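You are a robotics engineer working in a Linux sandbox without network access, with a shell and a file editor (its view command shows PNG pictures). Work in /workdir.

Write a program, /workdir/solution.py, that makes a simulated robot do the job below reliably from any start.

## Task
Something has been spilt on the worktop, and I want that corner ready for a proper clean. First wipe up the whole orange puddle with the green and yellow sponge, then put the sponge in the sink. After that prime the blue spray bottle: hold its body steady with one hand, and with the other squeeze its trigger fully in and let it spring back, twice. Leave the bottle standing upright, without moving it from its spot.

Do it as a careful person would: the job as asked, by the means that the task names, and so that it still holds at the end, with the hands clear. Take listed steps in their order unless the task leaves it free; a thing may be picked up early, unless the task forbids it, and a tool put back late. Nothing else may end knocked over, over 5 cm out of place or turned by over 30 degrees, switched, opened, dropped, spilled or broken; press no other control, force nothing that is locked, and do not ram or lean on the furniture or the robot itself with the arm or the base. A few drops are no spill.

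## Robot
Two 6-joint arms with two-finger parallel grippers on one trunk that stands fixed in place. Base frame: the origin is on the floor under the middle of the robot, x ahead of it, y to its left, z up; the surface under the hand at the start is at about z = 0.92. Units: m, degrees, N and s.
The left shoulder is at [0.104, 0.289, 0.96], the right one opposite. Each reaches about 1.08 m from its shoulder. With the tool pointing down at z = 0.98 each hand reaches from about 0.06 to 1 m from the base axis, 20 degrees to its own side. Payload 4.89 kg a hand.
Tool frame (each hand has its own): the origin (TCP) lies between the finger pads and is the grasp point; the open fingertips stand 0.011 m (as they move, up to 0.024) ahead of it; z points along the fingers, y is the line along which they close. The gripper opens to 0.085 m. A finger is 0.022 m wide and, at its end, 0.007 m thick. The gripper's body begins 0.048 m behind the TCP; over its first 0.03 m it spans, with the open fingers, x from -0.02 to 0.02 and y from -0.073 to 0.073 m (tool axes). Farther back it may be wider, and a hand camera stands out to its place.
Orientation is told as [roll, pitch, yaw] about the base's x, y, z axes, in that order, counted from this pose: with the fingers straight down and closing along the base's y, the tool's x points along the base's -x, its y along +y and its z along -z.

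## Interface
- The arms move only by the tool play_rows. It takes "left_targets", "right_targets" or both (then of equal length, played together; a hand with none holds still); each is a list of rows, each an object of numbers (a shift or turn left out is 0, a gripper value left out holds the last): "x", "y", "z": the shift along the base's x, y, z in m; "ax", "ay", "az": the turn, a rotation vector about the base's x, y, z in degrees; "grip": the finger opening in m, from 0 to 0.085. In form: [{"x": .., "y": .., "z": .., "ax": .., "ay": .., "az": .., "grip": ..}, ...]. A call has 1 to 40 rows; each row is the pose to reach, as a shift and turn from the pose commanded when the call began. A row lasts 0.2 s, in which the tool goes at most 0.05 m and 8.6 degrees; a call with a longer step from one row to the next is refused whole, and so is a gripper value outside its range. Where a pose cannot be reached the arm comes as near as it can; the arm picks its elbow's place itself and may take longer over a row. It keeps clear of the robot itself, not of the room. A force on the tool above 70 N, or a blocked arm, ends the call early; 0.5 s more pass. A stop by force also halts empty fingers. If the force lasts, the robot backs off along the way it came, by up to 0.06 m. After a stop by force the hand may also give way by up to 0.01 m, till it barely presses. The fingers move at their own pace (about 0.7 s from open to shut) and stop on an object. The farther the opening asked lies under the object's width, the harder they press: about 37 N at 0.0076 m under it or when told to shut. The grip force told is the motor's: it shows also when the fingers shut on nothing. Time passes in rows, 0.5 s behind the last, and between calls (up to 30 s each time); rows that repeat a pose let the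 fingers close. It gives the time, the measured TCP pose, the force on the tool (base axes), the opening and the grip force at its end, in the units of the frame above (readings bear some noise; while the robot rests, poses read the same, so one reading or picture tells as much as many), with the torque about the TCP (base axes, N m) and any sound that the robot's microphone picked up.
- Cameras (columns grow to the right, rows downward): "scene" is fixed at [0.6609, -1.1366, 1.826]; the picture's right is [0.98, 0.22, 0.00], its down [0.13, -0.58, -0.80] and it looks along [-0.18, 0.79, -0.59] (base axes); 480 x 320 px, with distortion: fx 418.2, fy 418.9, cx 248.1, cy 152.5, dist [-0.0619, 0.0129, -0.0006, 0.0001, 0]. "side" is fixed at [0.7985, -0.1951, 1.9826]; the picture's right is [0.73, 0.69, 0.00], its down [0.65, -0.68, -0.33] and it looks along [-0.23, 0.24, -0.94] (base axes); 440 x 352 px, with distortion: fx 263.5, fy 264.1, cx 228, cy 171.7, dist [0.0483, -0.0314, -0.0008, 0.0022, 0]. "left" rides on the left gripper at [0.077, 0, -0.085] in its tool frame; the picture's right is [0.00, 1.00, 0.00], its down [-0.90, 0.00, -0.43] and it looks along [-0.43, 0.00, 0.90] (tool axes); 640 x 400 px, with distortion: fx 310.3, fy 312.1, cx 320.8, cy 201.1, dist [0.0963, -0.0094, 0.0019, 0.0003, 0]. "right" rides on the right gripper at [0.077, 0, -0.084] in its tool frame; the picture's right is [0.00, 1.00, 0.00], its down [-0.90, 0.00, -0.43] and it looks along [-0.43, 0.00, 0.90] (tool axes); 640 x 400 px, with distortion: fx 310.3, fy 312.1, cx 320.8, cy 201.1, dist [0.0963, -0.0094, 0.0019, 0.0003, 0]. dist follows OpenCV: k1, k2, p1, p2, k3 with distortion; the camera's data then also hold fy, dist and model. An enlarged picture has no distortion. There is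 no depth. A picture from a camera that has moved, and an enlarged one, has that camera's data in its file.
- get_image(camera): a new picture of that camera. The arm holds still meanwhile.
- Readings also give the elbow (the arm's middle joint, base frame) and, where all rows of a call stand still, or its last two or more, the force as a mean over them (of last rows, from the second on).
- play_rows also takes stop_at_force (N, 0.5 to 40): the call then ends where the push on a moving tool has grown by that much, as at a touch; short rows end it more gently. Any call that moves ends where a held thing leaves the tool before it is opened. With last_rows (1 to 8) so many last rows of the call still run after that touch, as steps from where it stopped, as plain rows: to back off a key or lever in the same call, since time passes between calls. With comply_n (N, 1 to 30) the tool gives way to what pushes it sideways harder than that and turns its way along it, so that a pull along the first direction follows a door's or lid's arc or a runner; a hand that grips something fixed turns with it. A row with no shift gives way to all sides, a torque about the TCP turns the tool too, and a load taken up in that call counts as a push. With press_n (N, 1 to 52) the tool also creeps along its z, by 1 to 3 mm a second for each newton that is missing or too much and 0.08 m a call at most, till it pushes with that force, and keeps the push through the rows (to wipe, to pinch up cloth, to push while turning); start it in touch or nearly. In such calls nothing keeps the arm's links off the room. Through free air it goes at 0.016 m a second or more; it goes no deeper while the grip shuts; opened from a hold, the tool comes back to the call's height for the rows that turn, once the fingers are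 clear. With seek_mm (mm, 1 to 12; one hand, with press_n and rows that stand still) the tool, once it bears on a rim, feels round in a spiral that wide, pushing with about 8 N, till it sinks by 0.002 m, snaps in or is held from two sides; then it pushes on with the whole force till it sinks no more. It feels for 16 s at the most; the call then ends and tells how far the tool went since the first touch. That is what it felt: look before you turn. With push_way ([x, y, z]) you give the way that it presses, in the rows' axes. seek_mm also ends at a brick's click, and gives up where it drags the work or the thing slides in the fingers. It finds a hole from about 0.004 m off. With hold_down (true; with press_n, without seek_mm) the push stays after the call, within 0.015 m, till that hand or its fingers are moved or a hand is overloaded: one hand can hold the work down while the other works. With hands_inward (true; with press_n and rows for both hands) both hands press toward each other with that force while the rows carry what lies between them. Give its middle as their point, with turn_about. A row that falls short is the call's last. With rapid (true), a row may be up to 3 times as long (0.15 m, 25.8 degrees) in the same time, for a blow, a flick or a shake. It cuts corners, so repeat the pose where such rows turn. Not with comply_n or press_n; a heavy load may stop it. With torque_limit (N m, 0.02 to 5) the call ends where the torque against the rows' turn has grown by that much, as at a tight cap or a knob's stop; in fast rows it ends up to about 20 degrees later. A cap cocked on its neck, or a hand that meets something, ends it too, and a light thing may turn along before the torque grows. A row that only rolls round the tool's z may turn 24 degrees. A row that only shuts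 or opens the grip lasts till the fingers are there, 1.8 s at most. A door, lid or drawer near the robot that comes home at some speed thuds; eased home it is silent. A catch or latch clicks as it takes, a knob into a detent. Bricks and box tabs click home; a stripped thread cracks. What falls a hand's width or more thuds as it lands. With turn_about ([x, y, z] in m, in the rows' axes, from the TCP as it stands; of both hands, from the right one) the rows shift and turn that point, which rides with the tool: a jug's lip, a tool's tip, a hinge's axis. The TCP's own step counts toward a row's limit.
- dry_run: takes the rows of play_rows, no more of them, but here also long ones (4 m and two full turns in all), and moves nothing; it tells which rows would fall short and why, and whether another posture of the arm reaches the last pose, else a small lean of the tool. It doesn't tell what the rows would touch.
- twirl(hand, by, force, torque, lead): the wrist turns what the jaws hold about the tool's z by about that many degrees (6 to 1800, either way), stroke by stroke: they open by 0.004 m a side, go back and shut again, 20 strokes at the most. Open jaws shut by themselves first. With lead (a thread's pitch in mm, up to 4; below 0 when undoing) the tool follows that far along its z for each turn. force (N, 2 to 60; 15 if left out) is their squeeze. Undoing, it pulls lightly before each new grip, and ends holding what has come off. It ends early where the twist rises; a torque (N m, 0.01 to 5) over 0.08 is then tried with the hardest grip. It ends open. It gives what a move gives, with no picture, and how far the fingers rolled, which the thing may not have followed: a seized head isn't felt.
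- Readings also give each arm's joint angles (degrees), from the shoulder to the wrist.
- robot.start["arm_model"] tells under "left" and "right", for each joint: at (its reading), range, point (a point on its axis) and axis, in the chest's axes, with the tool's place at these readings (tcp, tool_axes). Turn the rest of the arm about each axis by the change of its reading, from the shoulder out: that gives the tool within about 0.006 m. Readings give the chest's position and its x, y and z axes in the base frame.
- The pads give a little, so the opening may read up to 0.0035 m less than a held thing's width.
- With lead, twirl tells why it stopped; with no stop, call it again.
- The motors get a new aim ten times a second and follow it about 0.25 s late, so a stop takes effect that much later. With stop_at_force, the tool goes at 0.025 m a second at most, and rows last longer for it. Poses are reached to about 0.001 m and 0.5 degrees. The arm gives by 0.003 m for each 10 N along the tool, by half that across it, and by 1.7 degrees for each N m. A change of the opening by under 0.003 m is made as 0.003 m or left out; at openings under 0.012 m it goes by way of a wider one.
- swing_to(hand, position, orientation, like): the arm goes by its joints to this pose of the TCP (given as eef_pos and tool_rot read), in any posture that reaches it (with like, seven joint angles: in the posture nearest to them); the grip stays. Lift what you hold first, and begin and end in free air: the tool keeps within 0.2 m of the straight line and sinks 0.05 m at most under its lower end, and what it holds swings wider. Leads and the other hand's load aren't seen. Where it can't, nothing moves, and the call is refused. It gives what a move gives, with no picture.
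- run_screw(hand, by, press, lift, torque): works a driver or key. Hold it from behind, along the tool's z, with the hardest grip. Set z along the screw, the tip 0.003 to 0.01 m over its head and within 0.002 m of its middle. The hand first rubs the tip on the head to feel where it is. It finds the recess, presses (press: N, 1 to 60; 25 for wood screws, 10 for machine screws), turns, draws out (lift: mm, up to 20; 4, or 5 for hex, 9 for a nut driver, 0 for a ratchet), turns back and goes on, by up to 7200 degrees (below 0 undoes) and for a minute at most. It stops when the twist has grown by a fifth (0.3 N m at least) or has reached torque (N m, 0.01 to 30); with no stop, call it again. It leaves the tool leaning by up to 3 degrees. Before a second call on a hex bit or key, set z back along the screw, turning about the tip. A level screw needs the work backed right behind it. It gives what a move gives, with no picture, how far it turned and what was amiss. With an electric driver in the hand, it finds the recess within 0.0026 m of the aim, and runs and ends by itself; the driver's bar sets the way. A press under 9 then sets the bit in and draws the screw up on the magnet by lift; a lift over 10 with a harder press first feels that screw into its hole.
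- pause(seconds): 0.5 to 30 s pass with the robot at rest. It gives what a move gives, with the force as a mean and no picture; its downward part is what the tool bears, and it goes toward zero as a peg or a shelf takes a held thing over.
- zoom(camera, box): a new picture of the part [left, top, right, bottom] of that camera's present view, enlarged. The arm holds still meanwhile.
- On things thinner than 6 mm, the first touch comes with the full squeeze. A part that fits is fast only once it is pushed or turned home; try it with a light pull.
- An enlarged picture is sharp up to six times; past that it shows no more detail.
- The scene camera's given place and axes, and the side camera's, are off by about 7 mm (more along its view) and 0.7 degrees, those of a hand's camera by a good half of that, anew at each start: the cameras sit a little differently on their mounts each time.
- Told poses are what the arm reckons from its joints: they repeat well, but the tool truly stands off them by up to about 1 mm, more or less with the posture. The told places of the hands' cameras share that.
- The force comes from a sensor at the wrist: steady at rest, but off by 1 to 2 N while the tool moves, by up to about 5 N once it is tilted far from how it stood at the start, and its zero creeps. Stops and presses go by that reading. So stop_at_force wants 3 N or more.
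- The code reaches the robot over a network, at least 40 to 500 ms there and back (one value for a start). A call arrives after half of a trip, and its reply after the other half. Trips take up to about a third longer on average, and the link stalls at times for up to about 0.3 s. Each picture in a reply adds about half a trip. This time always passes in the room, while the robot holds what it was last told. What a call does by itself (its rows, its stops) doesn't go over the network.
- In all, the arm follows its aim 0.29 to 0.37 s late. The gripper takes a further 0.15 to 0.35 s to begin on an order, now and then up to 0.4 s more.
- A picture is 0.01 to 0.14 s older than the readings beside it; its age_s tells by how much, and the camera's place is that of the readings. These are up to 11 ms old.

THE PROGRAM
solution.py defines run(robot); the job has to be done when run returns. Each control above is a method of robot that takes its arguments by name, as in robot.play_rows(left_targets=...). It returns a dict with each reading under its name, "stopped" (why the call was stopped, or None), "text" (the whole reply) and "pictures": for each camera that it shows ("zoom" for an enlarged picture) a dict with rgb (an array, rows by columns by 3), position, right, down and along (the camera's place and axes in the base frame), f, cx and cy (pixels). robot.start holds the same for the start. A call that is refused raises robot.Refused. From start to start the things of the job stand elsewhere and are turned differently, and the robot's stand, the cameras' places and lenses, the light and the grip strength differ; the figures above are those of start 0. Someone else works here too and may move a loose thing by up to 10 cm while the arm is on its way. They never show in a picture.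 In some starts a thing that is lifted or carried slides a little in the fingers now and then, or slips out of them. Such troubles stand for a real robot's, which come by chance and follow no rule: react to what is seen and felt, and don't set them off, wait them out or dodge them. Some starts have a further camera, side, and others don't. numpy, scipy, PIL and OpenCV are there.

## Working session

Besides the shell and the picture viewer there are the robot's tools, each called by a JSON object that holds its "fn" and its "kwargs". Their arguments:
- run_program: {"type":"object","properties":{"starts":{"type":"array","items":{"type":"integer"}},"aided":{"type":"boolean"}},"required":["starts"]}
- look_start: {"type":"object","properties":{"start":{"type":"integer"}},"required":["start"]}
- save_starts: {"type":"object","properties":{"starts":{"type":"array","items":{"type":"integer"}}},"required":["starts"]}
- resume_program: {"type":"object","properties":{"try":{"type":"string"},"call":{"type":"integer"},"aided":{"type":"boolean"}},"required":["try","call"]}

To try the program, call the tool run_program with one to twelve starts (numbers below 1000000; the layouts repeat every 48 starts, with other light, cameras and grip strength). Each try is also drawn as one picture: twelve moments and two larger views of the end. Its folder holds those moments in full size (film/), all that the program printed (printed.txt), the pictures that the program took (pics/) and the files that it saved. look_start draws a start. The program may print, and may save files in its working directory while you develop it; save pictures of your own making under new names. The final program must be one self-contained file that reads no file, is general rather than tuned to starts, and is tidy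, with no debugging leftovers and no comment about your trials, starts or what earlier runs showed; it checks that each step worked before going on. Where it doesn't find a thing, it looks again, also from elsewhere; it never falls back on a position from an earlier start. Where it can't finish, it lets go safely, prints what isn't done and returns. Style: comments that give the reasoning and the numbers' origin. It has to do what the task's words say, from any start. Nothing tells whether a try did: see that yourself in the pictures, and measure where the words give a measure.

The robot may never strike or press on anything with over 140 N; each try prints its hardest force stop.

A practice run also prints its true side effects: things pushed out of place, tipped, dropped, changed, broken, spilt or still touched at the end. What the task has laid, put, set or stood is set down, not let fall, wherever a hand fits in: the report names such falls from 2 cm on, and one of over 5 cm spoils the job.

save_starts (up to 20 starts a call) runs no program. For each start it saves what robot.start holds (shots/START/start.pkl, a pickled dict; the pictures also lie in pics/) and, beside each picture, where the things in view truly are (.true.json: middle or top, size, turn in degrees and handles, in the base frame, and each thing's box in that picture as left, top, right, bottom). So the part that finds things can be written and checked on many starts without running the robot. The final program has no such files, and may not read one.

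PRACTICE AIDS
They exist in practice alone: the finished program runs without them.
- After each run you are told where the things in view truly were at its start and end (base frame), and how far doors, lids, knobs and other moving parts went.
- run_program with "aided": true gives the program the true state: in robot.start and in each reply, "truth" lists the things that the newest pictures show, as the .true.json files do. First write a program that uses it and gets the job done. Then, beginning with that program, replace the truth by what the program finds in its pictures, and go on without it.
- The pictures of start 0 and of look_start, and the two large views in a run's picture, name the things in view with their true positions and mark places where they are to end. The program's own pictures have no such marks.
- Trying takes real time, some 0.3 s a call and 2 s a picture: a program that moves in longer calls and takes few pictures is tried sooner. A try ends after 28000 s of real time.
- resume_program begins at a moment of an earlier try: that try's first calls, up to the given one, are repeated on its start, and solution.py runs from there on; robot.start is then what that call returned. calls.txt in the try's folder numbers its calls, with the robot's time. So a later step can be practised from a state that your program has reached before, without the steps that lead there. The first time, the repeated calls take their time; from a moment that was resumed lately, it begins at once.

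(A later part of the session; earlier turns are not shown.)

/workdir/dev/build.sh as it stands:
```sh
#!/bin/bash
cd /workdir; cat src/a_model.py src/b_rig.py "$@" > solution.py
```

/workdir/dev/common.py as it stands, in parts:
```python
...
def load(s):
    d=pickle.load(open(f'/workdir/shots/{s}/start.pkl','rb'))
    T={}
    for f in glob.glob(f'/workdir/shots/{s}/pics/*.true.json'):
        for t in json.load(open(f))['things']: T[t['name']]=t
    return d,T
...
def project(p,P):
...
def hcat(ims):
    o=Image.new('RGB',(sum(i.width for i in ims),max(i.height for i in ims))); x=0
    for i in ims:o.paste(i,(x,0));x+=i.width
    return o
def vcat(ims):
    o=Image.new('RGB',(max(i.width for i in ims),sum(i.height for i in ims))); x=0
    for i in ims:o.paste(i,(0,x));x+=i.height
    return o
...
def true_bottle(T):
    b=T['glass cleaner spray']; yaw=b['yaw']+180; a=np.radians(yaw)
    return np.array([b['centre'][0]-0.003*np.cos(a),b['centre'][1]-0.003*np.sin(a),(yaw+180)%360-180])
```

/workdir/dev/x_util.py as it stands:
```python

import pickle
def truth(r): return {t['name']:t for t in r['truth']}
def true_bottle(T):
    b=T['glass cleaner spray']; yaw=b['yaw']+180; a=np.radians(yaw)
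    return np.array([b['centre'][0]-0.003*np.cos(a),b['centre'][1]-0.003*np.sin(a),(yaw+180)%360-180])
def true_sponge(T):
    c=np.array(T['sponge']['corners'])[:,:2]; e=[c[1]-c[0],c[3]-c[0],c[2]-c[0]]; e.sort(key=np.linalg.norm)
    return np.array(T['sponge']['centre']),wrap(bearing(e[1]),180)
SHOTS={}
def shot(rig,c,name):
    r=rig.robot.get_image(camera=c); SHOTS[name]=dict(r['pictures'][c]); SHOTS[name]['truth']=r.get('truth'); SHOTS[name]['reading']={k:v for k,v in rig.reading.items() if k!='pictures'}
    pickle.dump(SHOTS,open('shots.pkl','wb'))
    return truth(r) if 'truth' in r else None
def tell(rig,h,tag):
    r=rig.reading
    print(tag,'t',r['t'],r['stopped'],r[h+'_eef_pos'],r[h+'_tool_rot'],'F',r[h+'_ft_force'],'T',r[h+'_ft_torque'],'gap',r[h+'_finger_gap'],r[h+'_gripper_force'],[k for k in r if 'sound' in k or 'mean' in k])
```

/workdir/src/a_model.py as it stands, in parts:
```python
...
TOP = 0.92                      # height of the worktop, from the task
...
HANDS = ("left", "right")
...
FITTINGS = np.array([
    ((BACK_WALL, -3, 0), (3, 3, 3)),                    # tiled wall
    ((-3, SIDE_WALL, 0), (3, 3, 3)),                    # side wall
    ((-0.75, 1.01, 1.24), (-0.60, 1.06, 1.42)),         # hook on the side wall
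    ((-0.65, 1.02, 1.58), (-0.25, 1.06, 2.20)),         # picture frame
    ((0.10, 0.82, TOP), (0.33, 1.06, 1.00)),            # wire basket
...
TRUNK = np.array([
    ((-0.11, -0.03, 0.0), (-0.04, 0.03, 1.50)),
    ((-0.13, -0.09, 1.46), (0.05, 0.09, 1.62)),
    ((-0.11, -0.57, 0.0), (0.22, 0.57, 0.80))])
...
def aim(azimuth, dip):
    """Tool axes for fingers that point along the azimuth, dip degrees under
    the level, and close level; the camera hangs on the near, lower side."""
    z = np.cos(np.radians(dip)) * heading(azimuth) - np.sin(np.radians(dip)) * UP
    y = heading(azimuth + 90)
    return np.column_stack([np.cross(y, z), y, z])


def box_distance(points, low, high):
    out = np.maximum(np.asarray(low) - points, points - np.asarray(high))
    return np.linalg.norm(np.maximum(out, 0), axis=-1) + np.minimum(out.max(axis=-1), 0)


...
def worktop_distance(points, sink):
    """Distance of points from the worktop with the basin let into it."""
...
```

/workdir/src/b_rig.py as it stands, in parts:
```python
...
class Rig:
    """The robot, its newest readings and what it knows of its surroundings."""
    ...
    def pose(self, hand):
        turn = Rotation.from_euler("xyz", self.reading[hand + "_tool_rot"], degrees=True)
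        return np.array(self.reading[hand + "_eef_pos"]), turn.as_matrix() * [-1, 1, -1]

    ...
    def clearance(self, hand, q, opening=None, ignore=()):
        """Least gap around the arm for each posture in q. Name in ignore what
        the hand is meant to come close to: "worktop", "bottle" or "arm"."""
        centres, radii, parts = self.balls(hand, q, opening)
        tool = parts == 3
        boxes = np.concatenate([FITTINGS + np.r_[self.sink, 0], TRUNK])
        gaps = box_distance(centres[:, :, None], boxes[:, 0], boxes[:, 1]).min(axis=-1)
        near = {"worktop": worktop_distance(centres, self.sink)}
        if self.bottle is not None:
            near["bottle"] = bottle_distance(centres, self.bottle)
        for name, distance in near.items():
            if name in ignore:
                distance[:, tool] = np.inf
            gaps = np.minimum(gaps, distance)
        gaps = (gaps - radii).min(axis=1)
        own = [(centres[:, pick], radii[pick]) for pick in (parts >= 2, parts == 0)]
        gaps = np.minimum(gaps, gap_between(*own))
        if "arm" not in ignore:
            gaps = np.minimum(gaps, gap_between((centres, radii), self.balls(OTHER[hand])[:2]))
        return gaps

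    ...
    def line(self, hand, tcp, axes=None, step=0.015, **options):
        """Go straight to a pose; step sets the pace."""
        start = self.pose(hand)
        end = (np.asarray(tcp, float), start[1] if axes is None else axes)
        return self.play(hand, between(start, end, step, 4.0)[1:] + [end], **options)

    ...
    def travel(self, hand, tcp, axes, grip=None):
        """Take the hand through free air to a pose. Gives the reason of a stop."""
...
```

View /workdir/dev/a.png

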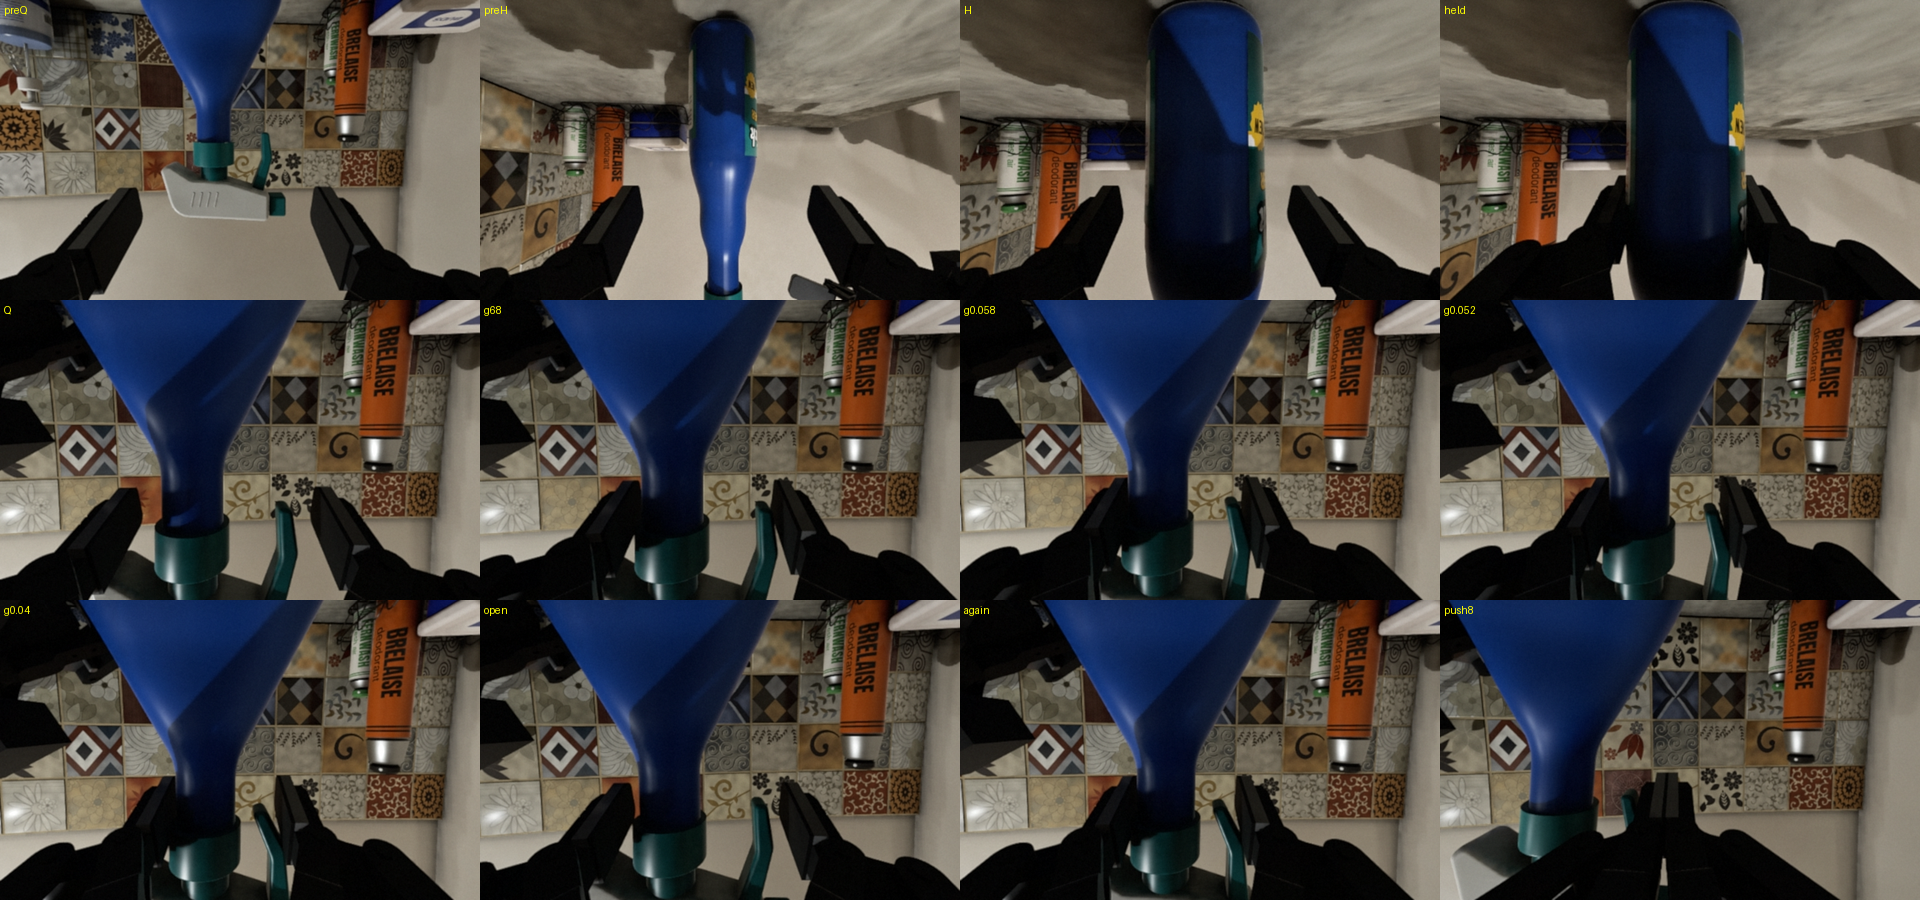

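```bash
cd /workdir/dev && python3 - <<'E'
s=open('../src/b_rig.py').read()
old=s[s.index("        boxes = np.concatenate([FITTINGS"):s.index("        if self.bottle is not None:")]
new='''        boxes, near = TRUNK, {}
        if self.sink is not None:
            boxes = np.concatenate([TRUNK, FITTINGS + np.r_[self.sink, 0]])
            near["worktop"] = worktop_distance(centres, self.sink)
        gaps = box_distance(centres[:, :, None], boxes[:, 0], boxes[:, 1]).min(axis=-1)
'''
s=s.replace(old,new)
open('../src/b_rig.py','w').write(s)
E
cat > x4.py <<'E'

def run(robot):
    rig=Rig(robot)
    for h in HANDS:
        p,R=rig.pose(h); rig.line(h,np.r_[p[:2],1.34],step=0.03)
    rig.travel('right',np.array([0.50,-0.17,1.38]),aim(0,98)); shot(rig,'right','r1')
    rig.travel('left',np.array([0.52,0.46,1.38]),aim(0,100)); shot(rig,'left','l1')
    rig.travel('right',np.array([0.42,-0.36,1.32]),aim(75,72)); shot(rig,'right','r2')
    shot(rig,'scene','scene')
    if 'side' in robot.start['pictures']: shot(rig,'side','side')
    rig.travel('left',np.array([0.52,0.17,1.38]),aim(0,100)); shot(rig,'left','l2')
E
./build.sh dev/x_util.py dev/x4.py
```

```text
(no output)
```

{"fn": "run_program", "kwargs": {"starts": [2,4,7,8,13,14,15,23,27,31,36,44], "aided": true}}

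```text
start 2: the program ran to its end; ended at 19 s after 12 calls; force stops 0; side effects: sponge was laid on the spill, not wiped over it; picture: runs/008_start2/film.png
truly, at the start (base frame, m): sponge middle [0.459, 0.225, 0.936]; sink top [0.664, -0.153, 0.736], turned -90.0 degrees; glass cleaner spray middle [0.688, 0.534, 1.055], turned -4.0 degrees; glass cleaner spray trigger middle [0.651, 0.537, 1.145], turned to -0.0 degrees (shut 0.0, open 20.0)
truly, at the end (base frame, m): sponge middle [0.459, 0.225, 0.936]; sink top [0.664, -0.153, 0.736], turned -90.0 degrees; glass cleaner spray middle [0.688, 0.534, 1.055], turned -4.0 degrees; glass cleaner spray trigger middle [0.651, 0.537, 1.145], turned to -0.0 degrees (shut 0.0, open 20.0)
truly, parts that move: glass cleaner spray trigger turns from 0 (shut) to 20 (open) degrees: -0 at the start, -0 to -0 on the way, -0 at the end

start 4: the program ran to its end; ended at 17 s after 12 calls; force stops 0; side effects: sponge was laid on the spill, not wiped over it; picture: runs/008_start4/film.png
truly, at the start (base frame, m): sponge middle [0.59, 0.21, 0.936]; sink top [0.614, -0.253, 0.736], turned -90.0 degrees; glass cleaner spray middle [0.525, 0.067, 1.055], turned -177.0 degrees; glass cleaner spray trigger middle [0.561, 0.069, 1.145], turned to -0.0 degrees (shut 0.0, open 20.0)
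truly, at the end (base frame, m): sponge middle [0.59, 0.21, 0.936]; sink top [0.614, -0.253, 0.736], turned -90.0 degrees; glass cleaner spray middle [0.525, 0.067, 1.055], turned -177.0 degrees; glass cleaner spray trigger middle [0.561, 0.069, 1.145], turned to -0.0 degrees (shut 0.0, open 20.0)
truly, parts that move: glass cleaner spray trigger turns from 0 (shut) to 20 (open) degrees: -0 at the start, -0 to -0 on the way, -0 at the end; tap spout turns from 0 (shut) to -70 (open) degrees: 0 at the start, 0 to 0 on the way, 0 at the end; deodorant can button slides from 0 (shut) to 3 (open) mm: -0 at the start, -0 to -0 on the way, -0 at the end

start 7: the program ran to its end; ended at 20 s after 12 calls; force stops 0; side effects: sponge was laid on the spill, not wiped over it; picture: runs/008_start7/film.png
truly, at the start (base frame, m): sponge middle [0.541, 0.134, 0.936]; sink top [0.614, -0.203, 0.736], turned -90.0 degrees; glass cleaner spray middle [0.402, 0.098, 1.055], turned -49.0 degrees; glass cleaner spray trigger middle [0.378, 0.125, 1.145], turned to -0.0 degrees (shut 0.0, open 20.0); tap spout middle [0.841, -0.246, 1.143], turned to 0.0 degrees (shut 0.0, open -70.0); tap lever middle [0.841, -0.179, 1.011], turned to -0.0 degrees (shut 0.0, open 28.0); china duck middle [0.82, 0.111, 0.985], turned -50.0 degrees; nail brush middle [0.827, 0.101, 0.966], turned -50.0 degrees
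truly, at the end (base frame, m): sponge middle [0.541, 0.134, 0.936]; sink top [0.614, -0.203, 0.736], turned -90.0 degrees; glass cleaner spray middle [0.402, 0.098, 1.055], turned -49.0 degrees; glass cleaner spray trigger middle [0.378, 0.125, 1.145], turned to -0.0 degrees (shut 0.0, open 20.0)
truly, parts that move: glass cleaner spray trigger turns from 0 (shut) to 20 (open) degrees: -0 at the start, -0 to -0 on the way, -0 at the end; tap spout turns from 0 (shut) to -70 (open) degrees: 0 at the start, 0 to 0 on the way, 0 at the end; tap lever turns from 0 (shut) to 28 (open) degrees: -0 at the start, -0 to -0 on the way, -0 at the end

start 8: the program ran to its end; ended at 22 s after 12 calls; force stops 0; side effects: sponge was laid on the spill, not wiped over it; picture: runs/008_start8/film.png
truly, at the start (base frame, m): sponge middle [0.419, 0.176, 0.936]; sink top [0.664, -0.153, 0.736], turned -90.0 degrees; glass cleaner spray middle [0.647, 0.522, 1.055], turned 70.0 degrees; glass cleaner spray trigger middle [0.635, 0.487, 1.145], turned to -0.0 degrees (shut 0.0, open 20.0)
truly, at the end (base frame, m): sponge middle [0.419, 0.176, 0.936]; sink top [0.664, -0.153, 0.736], turned -90.0 degrees; glass cleaner spray middle [0.647, 0.522, 1.055], turned 70.0 degrees; glass cleaner spray trigger middle [0.635, 0.487, 1.145], turned to -0.0 degrees (shut 0.0, open 20.0)
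truly, parts that move: glass cleaner spray trigger turns from 0 (shut) to 20 (open) degrees: -0 at the start, -0 to -0 on the way, -0 at the end

start 13: the program ran to its end; ended at 19 s after 12 calls; force stops 0; side effects: sponge was laid on the spill, not wiped over it; picture: runs/008_start13/film.png
truly, at the start (base frame, m): sponge middle [0.439, 0.322, 0.936]; sink top [0.614, -0.153, 0.736], turned -90.0 degrees; glass cleaner spray middle [0.426, 0.151, 1.055], turned -161.0 degrees; glass cleaner spray trigger middle [0.461, 0.163, 1.145], turned to -0.0 degrees (shut 0.0, open 20.0)
truly, at the end (base frame, m): sponge middle [0.439, 0.322, 0.936]; sink top [0.614, -0.153, 0.736], turned -90.0 degrees; glass cleaner spray middle [0.426, 0.151, 1.055], turned -161.0 degrees; glass cleaner spray trigger middle [0.461, 0.163, 1.145], turned to -0.0 degrees (shut 0.0, open 20.0)
truly, parts that move: glass cleaner spray trigger turns from 0 (shut) to 20 (open) degrees: -0 at the start, -0 to -0 on the way, -0 at the end; tap spout turns from 0 (shut) to -70 (open) degrees: 0 at the start, 0 to 0 on the way, 0 at the end

start 14: the program ran to its end; ended at 17 s after 12 calls; force stops 0; side effects: sponge was laid on the spill, not wiped over it; picture: runs/008_start14/film.png
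truly, at the start (base frame, m): sponge middle [0.4, 0.181, 0.936]; sink top [0.564, -0.152, 0.736], turned -90.0 degrees; glass cleaner spray middle [0.356, 0.393, 1.055], turned 44.0 degrees; glass cleaner spray trigger middle [0.329, 0.368, 1.145], turned to -0.0 degrees (shut 0.0, open 20.0); tap spout middle [0.791, -0.196, 1.143], turned to 0.0 degrees (shut 0.0, open -70.0); tap lever middle [0.791, -0.129, 1.011], turned to -0.0 degrees (shut 0.0, open 28.0); deodorant can button middle [0.794, 0.722, 1.134], slid to -0.0 (shut 0.0, open 0.003); tall beaker middle [0.794, -0.5, 0.985], turned -88.0 degrees; small tile brush middle [0.727, -0.534, 0.943], turned -80.0 degrees
truly, at the end (base frame, m): sponge middle [0.4, 0.181, 0.936]; sink top [0.564, -0.152, 0.736], turned -90.0 degrees; glass cleaner spray middle [0.356, 0.393, 1.055], turned 44.0 degrees; glass cleaner spray trigger middle [0.329, 0.368, 1.145], turned to -0.0 degrees (shut 0.0, open 20.0); tap spout middle [0.791, -0.196, 1.143], turned to 0.0 degrees (shut 0.0, open -70.0); hand soap bottle pump middle [0.852, 0.223, 1.084], slid to -0.0 (shut 0.0, open 0.013)
truly, parts that move: glass cleaner spray trigger turns from 0 (shut) to 20 (open) degrees: -0 at the start, -0 to -0 on the way, -0 at the end; tap spout turns from 0 (shut) to -70 (open) degrees: 0 at the start, 0 to 0 on the way, 0 at the end; tap lever turns from 0 (shut) to 28 (open) degrees: -0 at the start, -0 to -0 on the way, -0 at the end; deodorant can button slides from 0 (shut) to 3 (open) mm: -0 at the start, -0 to -0 on the way, -0 at the end; hand soap bottle pump slides from 0 (shut) to 13 (open) mm: -0 at the start, -0 to -0 on the way, -0 at the end

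start 15: the program ran to its end; ended at 20 s after 12 calls; force stops 0; side effects: sponge was laid on the spill, not wiped over it; picture: runs/008_start15/film.png
truly, at the start (base frame, m): sponge middle [0.411, 0.158, 0.936]; sink top [0.664, -0.153, 0.736], turned -90.0 degrees; glass cleaner spray middle [0.753, 0.328, 1.055], turned -12.0 degrees; glass cleaner spray trigger middle [0.717, 0.336, 1.145], turned to -0.0 degrees (shut 0.0, open 20.0)
truly, at the end (base frame, m): sponge middle [0.411, 0.158, 0.936]; sink top [0.664, -0.153, 0.736], turned -90.0 degrees; glass cleaner spray middle [0.753, 0.328, 1.055], turned -12.0 degrees; glass cleaner spray trigger middle [0.717, 0.336, 1.145], turned to -0.0 degrees (shut 0.0, open 20.0)
truly, parts that move: glass cleaner spray trigger turns from 0 (shut) to 20 (open) degrees: -0 at the start, -0 to -0 on the way, -0 at the end

start 23: the program ran to its end; ended at 18 s after 12 calls; force stops 0; side effects: sponge was laid on the spill, not wiped over it; picture: runs/008_start23/film.png
truly, at the start (base frame, m): sponge middle [0.467, 0.098, 0.936]; sink top [0.614, -0.253, 0.736], turned -90.0 degrees; glass cleaner spray middle [0.605, 0.061, 1.055], turned -130.0 degrees; glass cleaner spray trigger middle [0.628, 0.089, 1.145], turned to -0.0 degrees (shut 0.0, open 20.0); deodorant can button middle [0.844, 0.622, 1.134], slid to -0.0 (shut 0.0, open 0.003); deodorant can middle [0.844, 0.622, 1.025], turned -40.0 degrees; cotton bud box lid middle [0.768, 0.688, 0.981], turned to -0.0 degrees (shut 0.0, open 110.0); air freshener can button middle [0.895, 0.619, 1.034], slid to -0.0 (shut 0.0, open 0.003); cotton bud box middle [0.768, 0.688, 0.948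], turned -86.0 degrees
truly, at the end (base frame, m): sponge middle [0.467, 0.098, 0.936]; sink top [0.614, -0.253, 0.736], turned -90.0 degrees; glass cleaner spray middle [0.605, 0.061, 1.055], turned -130.0 degrees; glass cleaner spray trigger middle [0.628, 0.089, 1.145], turned to -0.0 degrees (shut 0.0, open 20.0)
truly, parts that move: glass cleaner spray trigger turns from 0 (shut) to 20 (open) degrees: -0 at the start, -0 to -0 on the way, -0 at the end; deodorant can button slides from 0 (shut) to 3 (open) mm: -0 at the start, -0 to -0 on the way, -0 at the end; cotton bud box lid turns from 0 (shut) to 110 (open) degrees: -0 at the start, -0 to -0 on the way, -0 at the end; air freshener can button slides from 0 (shut) to 3 (open) mm: -0 at the start, -0 to -0 on the way, -0 at the end; tap spout turns from 0 (shut) to -70 (open) degrees: 0 at the start, 0 to 0 on the way, 0 at the end

start 27: the program ran to its end; ended at 18 s after 12 calls; force stops 0; side effects: sponge was laid on the spill, not wiped over it; picture: runs/008_start27/film.png
truly, at the start (base frame, m): sponge middle [0.59, 0.098, 0.936]; sink top [0.564, -0.203, 0.736], turned -90.0 degrees; glass cleaner spray middle [0.674, 0.34, 1.055], turned -158.0 degrees; glass cleaner spray trigger middle [0.708, 0.354, 1.145], turned to -0.0 degrees (shut 0.0, open 20.0); deodorant can button middle [0.794, 0.672, 1.134], slid to -0.0 (shut 0.0, open 0.003); cotton bud box lid middle [0.718, 0.738, 0.981], turned to -0.0 degrees (shut 0.0, open 110.0); deodorant can middle [0.794, 0.672, 1.025], turned -40.0 degrees; cotton bud box middle [0.718, 0.738, 0.948], turned -86.0 degrees; air freshener can button middle [0.845, 0.669, 1.034], slid to -0.0 (shut 0.0, open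 0.003); wire basket middle [0.765, 0.728, 0.943], turned -90.0 degrees; air freshener can middle [0.845, 0.669, 0.975], turned -40.0 degrees
truly, at the end (base frame, m): sponge middle [0.59, 0.098, 0.936]; sink top [0.564, -0.203, 0.736], turned -90.0 degrees; glass cleaner spray middle [0.674, 0.34, 1.055], turned -158.0 degrees; glass cleaner spray trigger middle [0.708, 0.354, 1.145], turned to -0.0 degrees (shut 0.0, open 20.0); tap spout middle [0.791, -0.246, 1.143], turned to 0.0 degrees (shut 0.0, open -70.0); hand soap bottle pump middle [0.852, 0.173, 1.084], slid to -0.0 (shut 0.0, open 0.013)
truly, parts that move: glass cleaner spray trigger turns from 0 (shut) to 20 (open) degrees: -0 at the start, -0 to -0 on the way, -0 at the end; deodorant can button slides from 0 (shut) to 3 (open) mm: -0 at the start, -0 to -0 on the way, -0 at the end; cotton bud box lid turns from 0 (shut) to 110 (open) degrees: -0 at the start, -0 to -0 on the way, -0 at the end; air freshener can button slides from 0 (shut) to 3 (open) mm: -0 at the start, -0 to -0 on the way, -0 at the end; tap spout turns from 0 (shut) to -70 (open) degrees: 0 at the start, 0 to 0 on the way, 0 at the end; hand soap bottle pump slides from 0 (shut) to 13 (open) mm: -0 at the start, -0 to -0 on the way, -0 at the end

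start 31: the program ran to its end; ended at 17 s after 12 calls; force stops 0; side effects: sponge was laid on the spill, not wiped over it; picture: runs/008_start31/film.png
truly, at the start (base frame, m): sponge middle [0.439, 0.273, 0.936]; sink top [0.664, -0.203, 0.736], turned -90.0 degrees; glass cleaner spray middle [0.735, 0.462, 1.055], turned 19.0 degrees; glass cleaner spray trigger middle [0.7, 0.45, 1.145], turned to -0.0 degrees (shut 0.0, open 20.0); china duck middle [0.87, 0.111, 0.985], turned -50.0 degrees; nail brush middle [0.877, 0.101, 0.966], turned -50.0 degrees
truly, at the end (base frame, m): sponge middle [0.439, 0.273, 0.936]; sink top [0.664, -0.203, 0.736], turned -90.0 degrees; glass cleaner spray middle [0.735, 0.462, 1.055], turned 19.0 degrees; glass cleaner spray trigger middle [0.7, 0.45, 1.145], turned to -0.0 degrees (shut 0.0, open 20.0)
truly, parts that move: glass cleaner spray trigger turns from 0 (shut) to 20 (open) degrees: -0 at the start, -0 to -0 on the way, -0 at the end

start 36: the program ran to its end; ended at 19 s after 12 calls; force stops 0; side effects: sponge was laid on the spill, not wiped over it; picture: runs/008_start36/film.png
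truly, at the start (base frame, m): sponge middle [0.5, 0.11, 0.936]; sink top [0.614, -0.203, 0.736], turned -90.0 degrees; glass cleaner spray middle [0.422, 0.278, 1.055], turned 169.0 degrees; glass cleaner spray trigger middle [0.458, 0.271, 1.145], turned to -0.0 degrees (shut 0.0, open 20.0); tap spout middle [0.841, -0.246, 1.143], turned to 0.0 degrees (shut 0.0, open -70.0); tap lever middle [0.841, -0.179, 1.011], turned to -0.0 degrees (shut 0.0, open 28.0); sink plug middle [0.494, -0.183, 0.75], turned -90.0 degrees
truly, at the end (base frame, m): sponge middle [0.5, 0.11, 0.936]; sink top [0.614, -0.203, 0.736], turned -90.0 degrees; glass cleaner spray middle [0.422, 0.278, 1.055], turned 169.0 degrees; glass cleaner spray trigger middle [0.458, 0.271, 1.145], turned to -0.0 degrees (shut 0.0, open 20.0)
truly, parts that move: glass cleaner spray trigger turns from 0 (shut) to 20 (open) degrees: -0 at the start, -0 to -0 on the way, -0 at the end; tap spout turns from 0 (shut) to -70 (open) degrees: 0 at the start, 0 to 0 on the way, 0 at the end; tap lever turns from 0 (shut) to 28 (open) degrees: -0 at the start, -0 to -0 on the way, -0 at the end

start 44: the program ran to its end; ended at 17 s after 12 calls; force stops 0; side effects: sponge was laid on the spill, not wiped over it; picture: runs/008_start44/film.png
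truly, at the start (base frame, m): sponge middle [0.38, 0.32, 0.936]; sink top [0.614, -0.202, 0.736], turned -90.0 degrees; glass cleaner spray middle [0.722, 0.346, 1.055], turned 26.0 degrees; glass cleaner spray trigger middle [0.689, 0.33, 1.145], turned to -0.0 degrees (shut 0.0, open 20.0); tap spout middle [0.841, -0.246, 1.143], turned to 0.0 degrees (shut 0.0, open -70.0); tap lever middle [0.841, -0.179, 1.011], turned to -0.0 degrees (shut 0.0, open 28.0); sink plug middle [0.494, -0.183, 0.75], turned -90.0 degrees; deodorant can button middle [0.844, 0.672, 1.134], slid to -0.0 (shut 0.0, open 0.003); cotton bud box lid middle [0.768, 0.738, 0.981], turned to -0.0 degrees (shut 0.0, open 110.0)
truly, at the end (base frame, m): sponge middle [0.38, 0.32, 0.936]; sink top [0.614, -0.202, 0.736], turned -90.0 degrees; glass cleaner spray middle [0.722, 0.346, 1.055], turned 26.0 degrees; glass cleaner spray trigger middle [0.689, 0.33, 1.145], turned to -0.0 degrees (shut 0.0, open 20.0)
truly, parts that move: glass cleaner spray trigger turns from 0 (shut) to 20 (open) degrees: -0 at the start, -0 to -0 on the way, -0 at the end; tap spout turns from 0 (shut) to -70 (open) degrees: 0 at the start, 0 to 0 on the way, 0 at the end; tap lever turns from 0 (shut) to 28 (open) degrees: -0 at the start, -0 to -0 on the way, -0 at the end; deodorant can button slides from 0 (shut) to 3 (open) mm: -0 at the start, -0 to -0 on the way, -0 at the end; cotton bud box lid turns from 0 (shut) to 110 (open) degrees: -0 at the start, -0 to -0 on the way, -0 at the end
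```

```bash
ls /workdir/runs
```

```text
004_start0
005_start1
006_start1
007_start1
008_start13
008_start14
008_start15
008_start2
008_start23
008_start27
008_start31
008_start36
008_start4
008_start44
008_start7
008_start8
```

```bash
cd /workdir/dev && python3 -c "
from common import *
rows=[]
for s in [14,31,23,44]:
    S=pickle.load(open(f'../runs/008_start{s}/shots.pkl','rb'))
    rows.append(hcat([Image.fromarray(S[n]['rgb']).resize((480,300),Image.LANCZOS) for n in ['r1','l1','l2','r2']]))
vcat(rows).save('a.png')
"
```

```text
(no output)
```

View /workdir/dev/a.png

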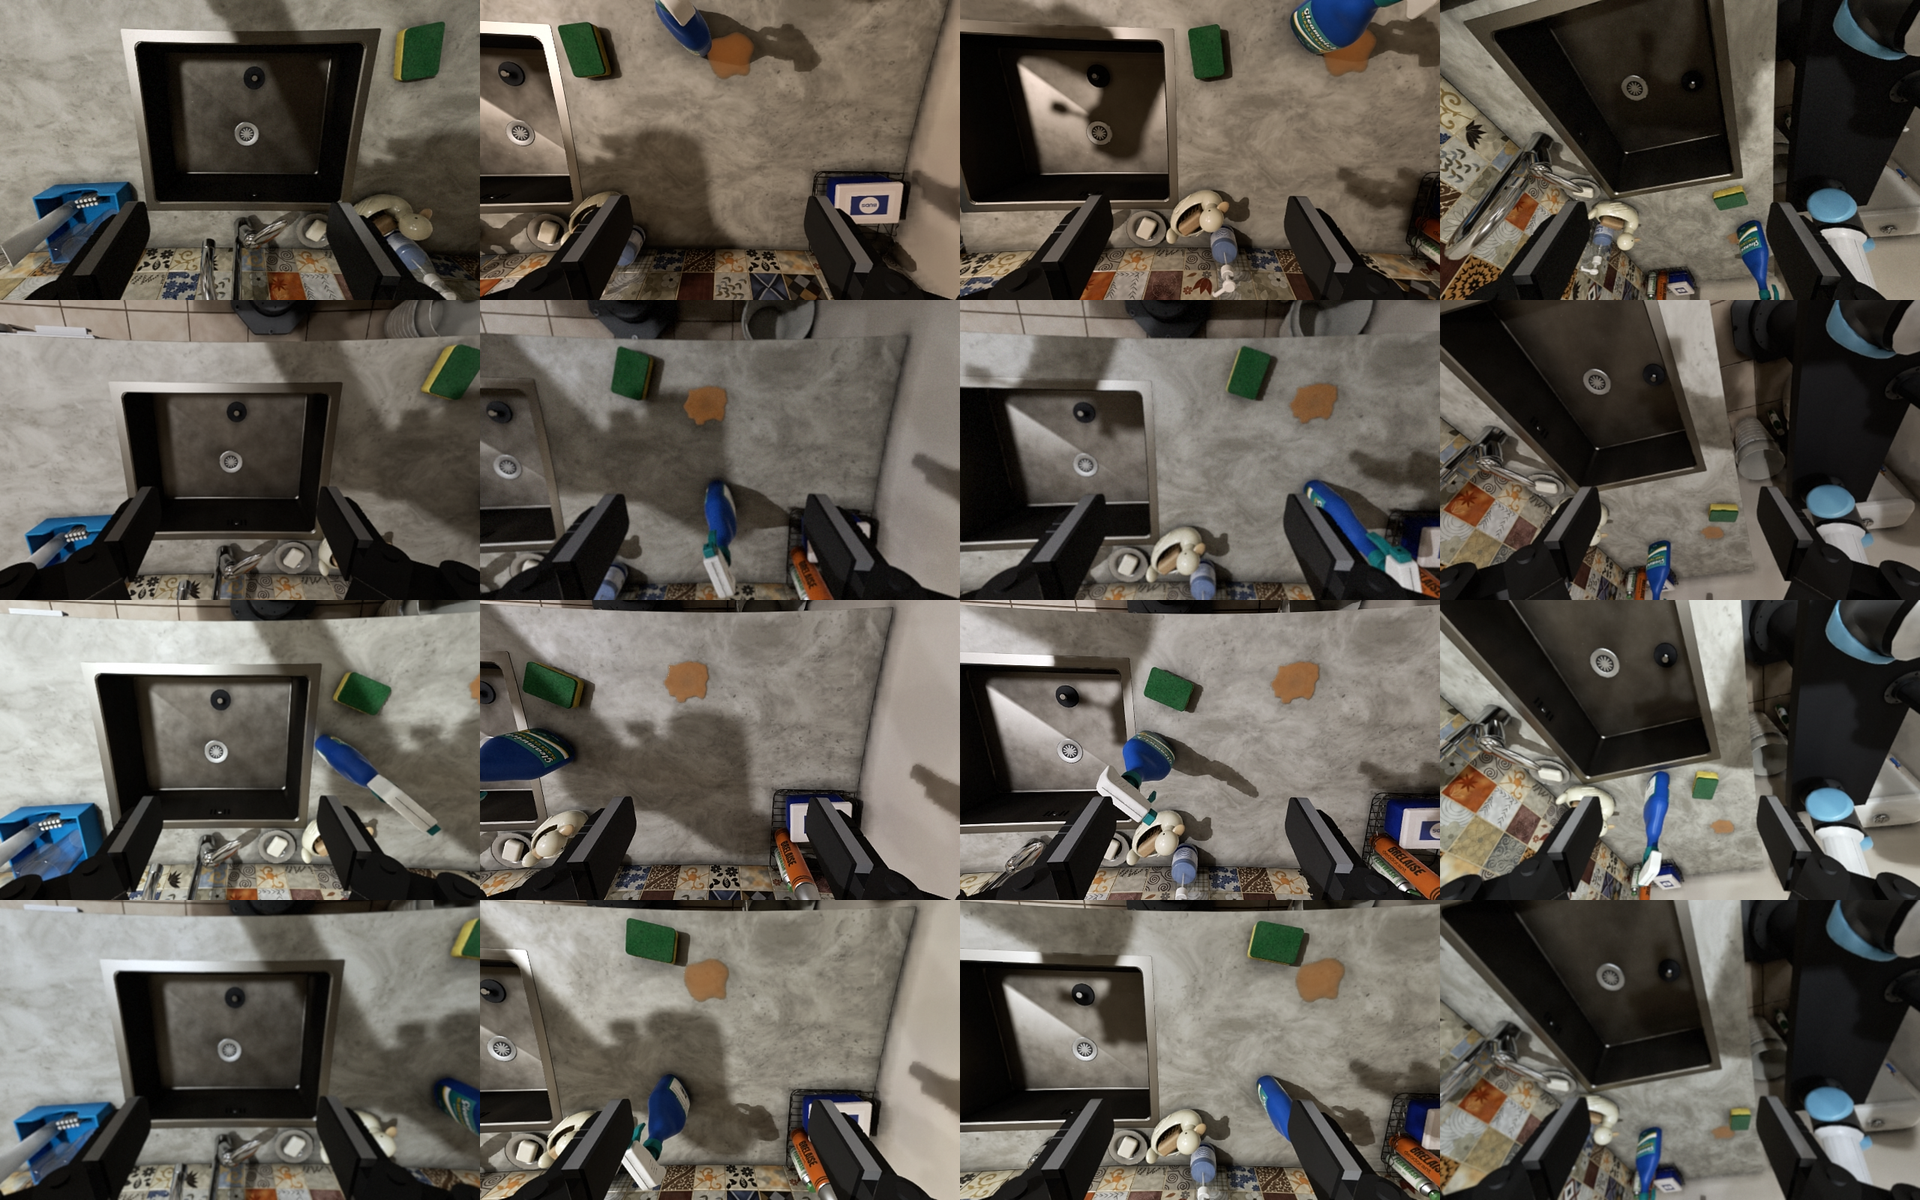

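```bash
cd /workdir/dev && cat > t3.py <<'E'
from common import *
exec(open('../src/a_model.py').read())
def chroma(rgb):
    f=cv2.GaussianBlur(rgb.astype(np.float32),(0,0),0.8)+6
    L=np.log(f); a=L[...,0]-L[...,1]; b=L[...,2]-L[...,1]
    g=(np.abs(a)<0.3)&(np.abs(b)<0.35)&(f[...,1]>np.percentile(f[...,1],50))
    return a-np.median(a[g]),b-np.median(b[g]),f
W=900
img=np.full((W,W,3),255,np.uint8)
def plot(a,b,rgb):
    x=np.clip((a+1.8)/3*W,0,W-1).astype(int); y=np.clip((1.5-b)/3*W,0,W-1).astype(int); img[y,x]=rgb
allp=[]
for f in sorted(glob.glob('../runs/008*/shots.pkl'))+['../runs/007_start1/shots.pkl','../runs/006_start1/shots.pkl','../runs/005_start1/shots.pkl']:
    S=pickle.load(open(f,'rb'))
    for n,p in S.items():
        a,b,ff=chroma(p['rgb'])
        i=np.random.randint(0,a.size,12000)
        c=p['rgb'].reshape(-1,3)[i].astype(float); 
        allp.append((a.ravel()[i],b.ravel()[i],np.clip(c*1.4,0,255)))
a,b,c=[np.concatenate(x) for x in zip(*allp)]; i=np.random.permutation(len(a)); plot(a[i],b[i],c[i])
im=Image.fromarray(img); D=ImageDraw.Draw(im)
for v in np.arange(-1.5,1.3,0.25):
    x=(v+1.8)/3*W; y=(1.5-v)/3*W; D.line([(x,0),(x,8)],fill='red'); D.text((x,10),'%.2f'%v,fill='red'); D.line([(0,y),(8,y)],fill='red'); D.text((10,y),'%.2f'%v,fill='red')
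im.save('a.png')
# stats for known things
for f in sorted(glob.glob('../runs/008*/shots.pkl')):
    s=int(f.split('start')[1].split('/')[0]); d,T=load(s); S=pickle.load(open(f,'rb')); b=true_bottle(T); sink=np.array(T['sink']['top'][:2])
    out=[]
    for n in ('l2','scene'):
        A,B,ff=chroma(S[n]['rgb'])
        for P in ([b[0],b[1],TOP+0.14],[*T['sponge']['centre'][:2],0.952],[sink[0]-0.16,sink[1]+0.645,TOP]):
            u,v=project(S[n],P)[0][0].astype(int)
            out.append('(%5.2f %5.2f %3d)'%(A[v,u],B[v,u],ff[v,u].max()) if 0<=v<A.shape[0] and 0<=u<A.shape[1] else ' '*17)
    print('%2d'%s,*out)
E
python3 t3.py
```

```text
13 (-0.03  0.07 183) (-0.83 -0.73  20) ( 0.29 -0.34 113) (-1.02  0.88 139) (-0.74 -0.47  39) ( 0.29 -0.32 125)
14 (-0.90  0.86 109) (-0.79 -0.47  68) ( 0.39 -0.54 121) (-0.89  0.86 111) (-0.64 -0.35  81) ( 0.31 -0.39 110)
15 ( 0.00  0.02  54) (-0.73 -0.45  96) ( 0.30 -0.37 162) (-0.60  0.77  50) (-0.66 -0.41  78) ( 0.29 -0.37 127)
 2 (-0.87  0.87 135) (-0.78 -0.45  69) ( 0.29 -0.37 115) (-0.85  0.88 101) (-0.44 -0.25  81) ( 0.27 -0.29 122)
23 (-0.81  0.83  91) (-0.82 -0.48  79) ( 0.29 -0.35 144) (-0.60  0.71 165) (-0.54 -0.30  91) ( 0.26 -0.33 139)
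27 (-0.83  0.83 158) (-0.74 -0.46  89) ( 0.29 -0.36 138) (-0.95  0.87 103) (-0.60 -0.36  77) ( 0.28 -0.33 126)
31 (-0.66  0.74 155) (-0.83 -0.49  65) ( 0.30 -0.37 122) (-0.87  0.84 121) (-0.61 -0.40  83) ( 0.31 -0.41 144)
36 (-0.87  0.83 142) (-0.84 -0.52  74) ( 0.37 -0.48 111) (-0.93  0.85 102) (-0.83 -0.51  57) ( 0.39 -0.53 107)
 4 (-0.36  0.56  72) (-0.83 -0.55  57) ( 0.29 -0.37 137) (-0.38  0.57 118) (-0.19 -0.23  62) ( 0.08 -0.02 151)
44 ( 0.00  0.05  45) (-0.79 -0.48  76) ( 0.30 -0.38 148) (-0.94  0.84 123) (-0.50 -0.30  80) ( 0.26 -0.26  89)
 7 (-0.60 -0.01  50) (-0.83 -0.48  72) ( 0.31 -0.38 126) (-0.62  0.77 154) (-0.45 -0.24  88) ( 0.21 -0.23 138)
 8 (-0.60  0.79  50) (-0.79 -0.47  69) ( 0.31 -0.38 117) (-0.53  0.74  50) ( 0.06 -0.03  14) ( 0.30 -0.37 132)
```

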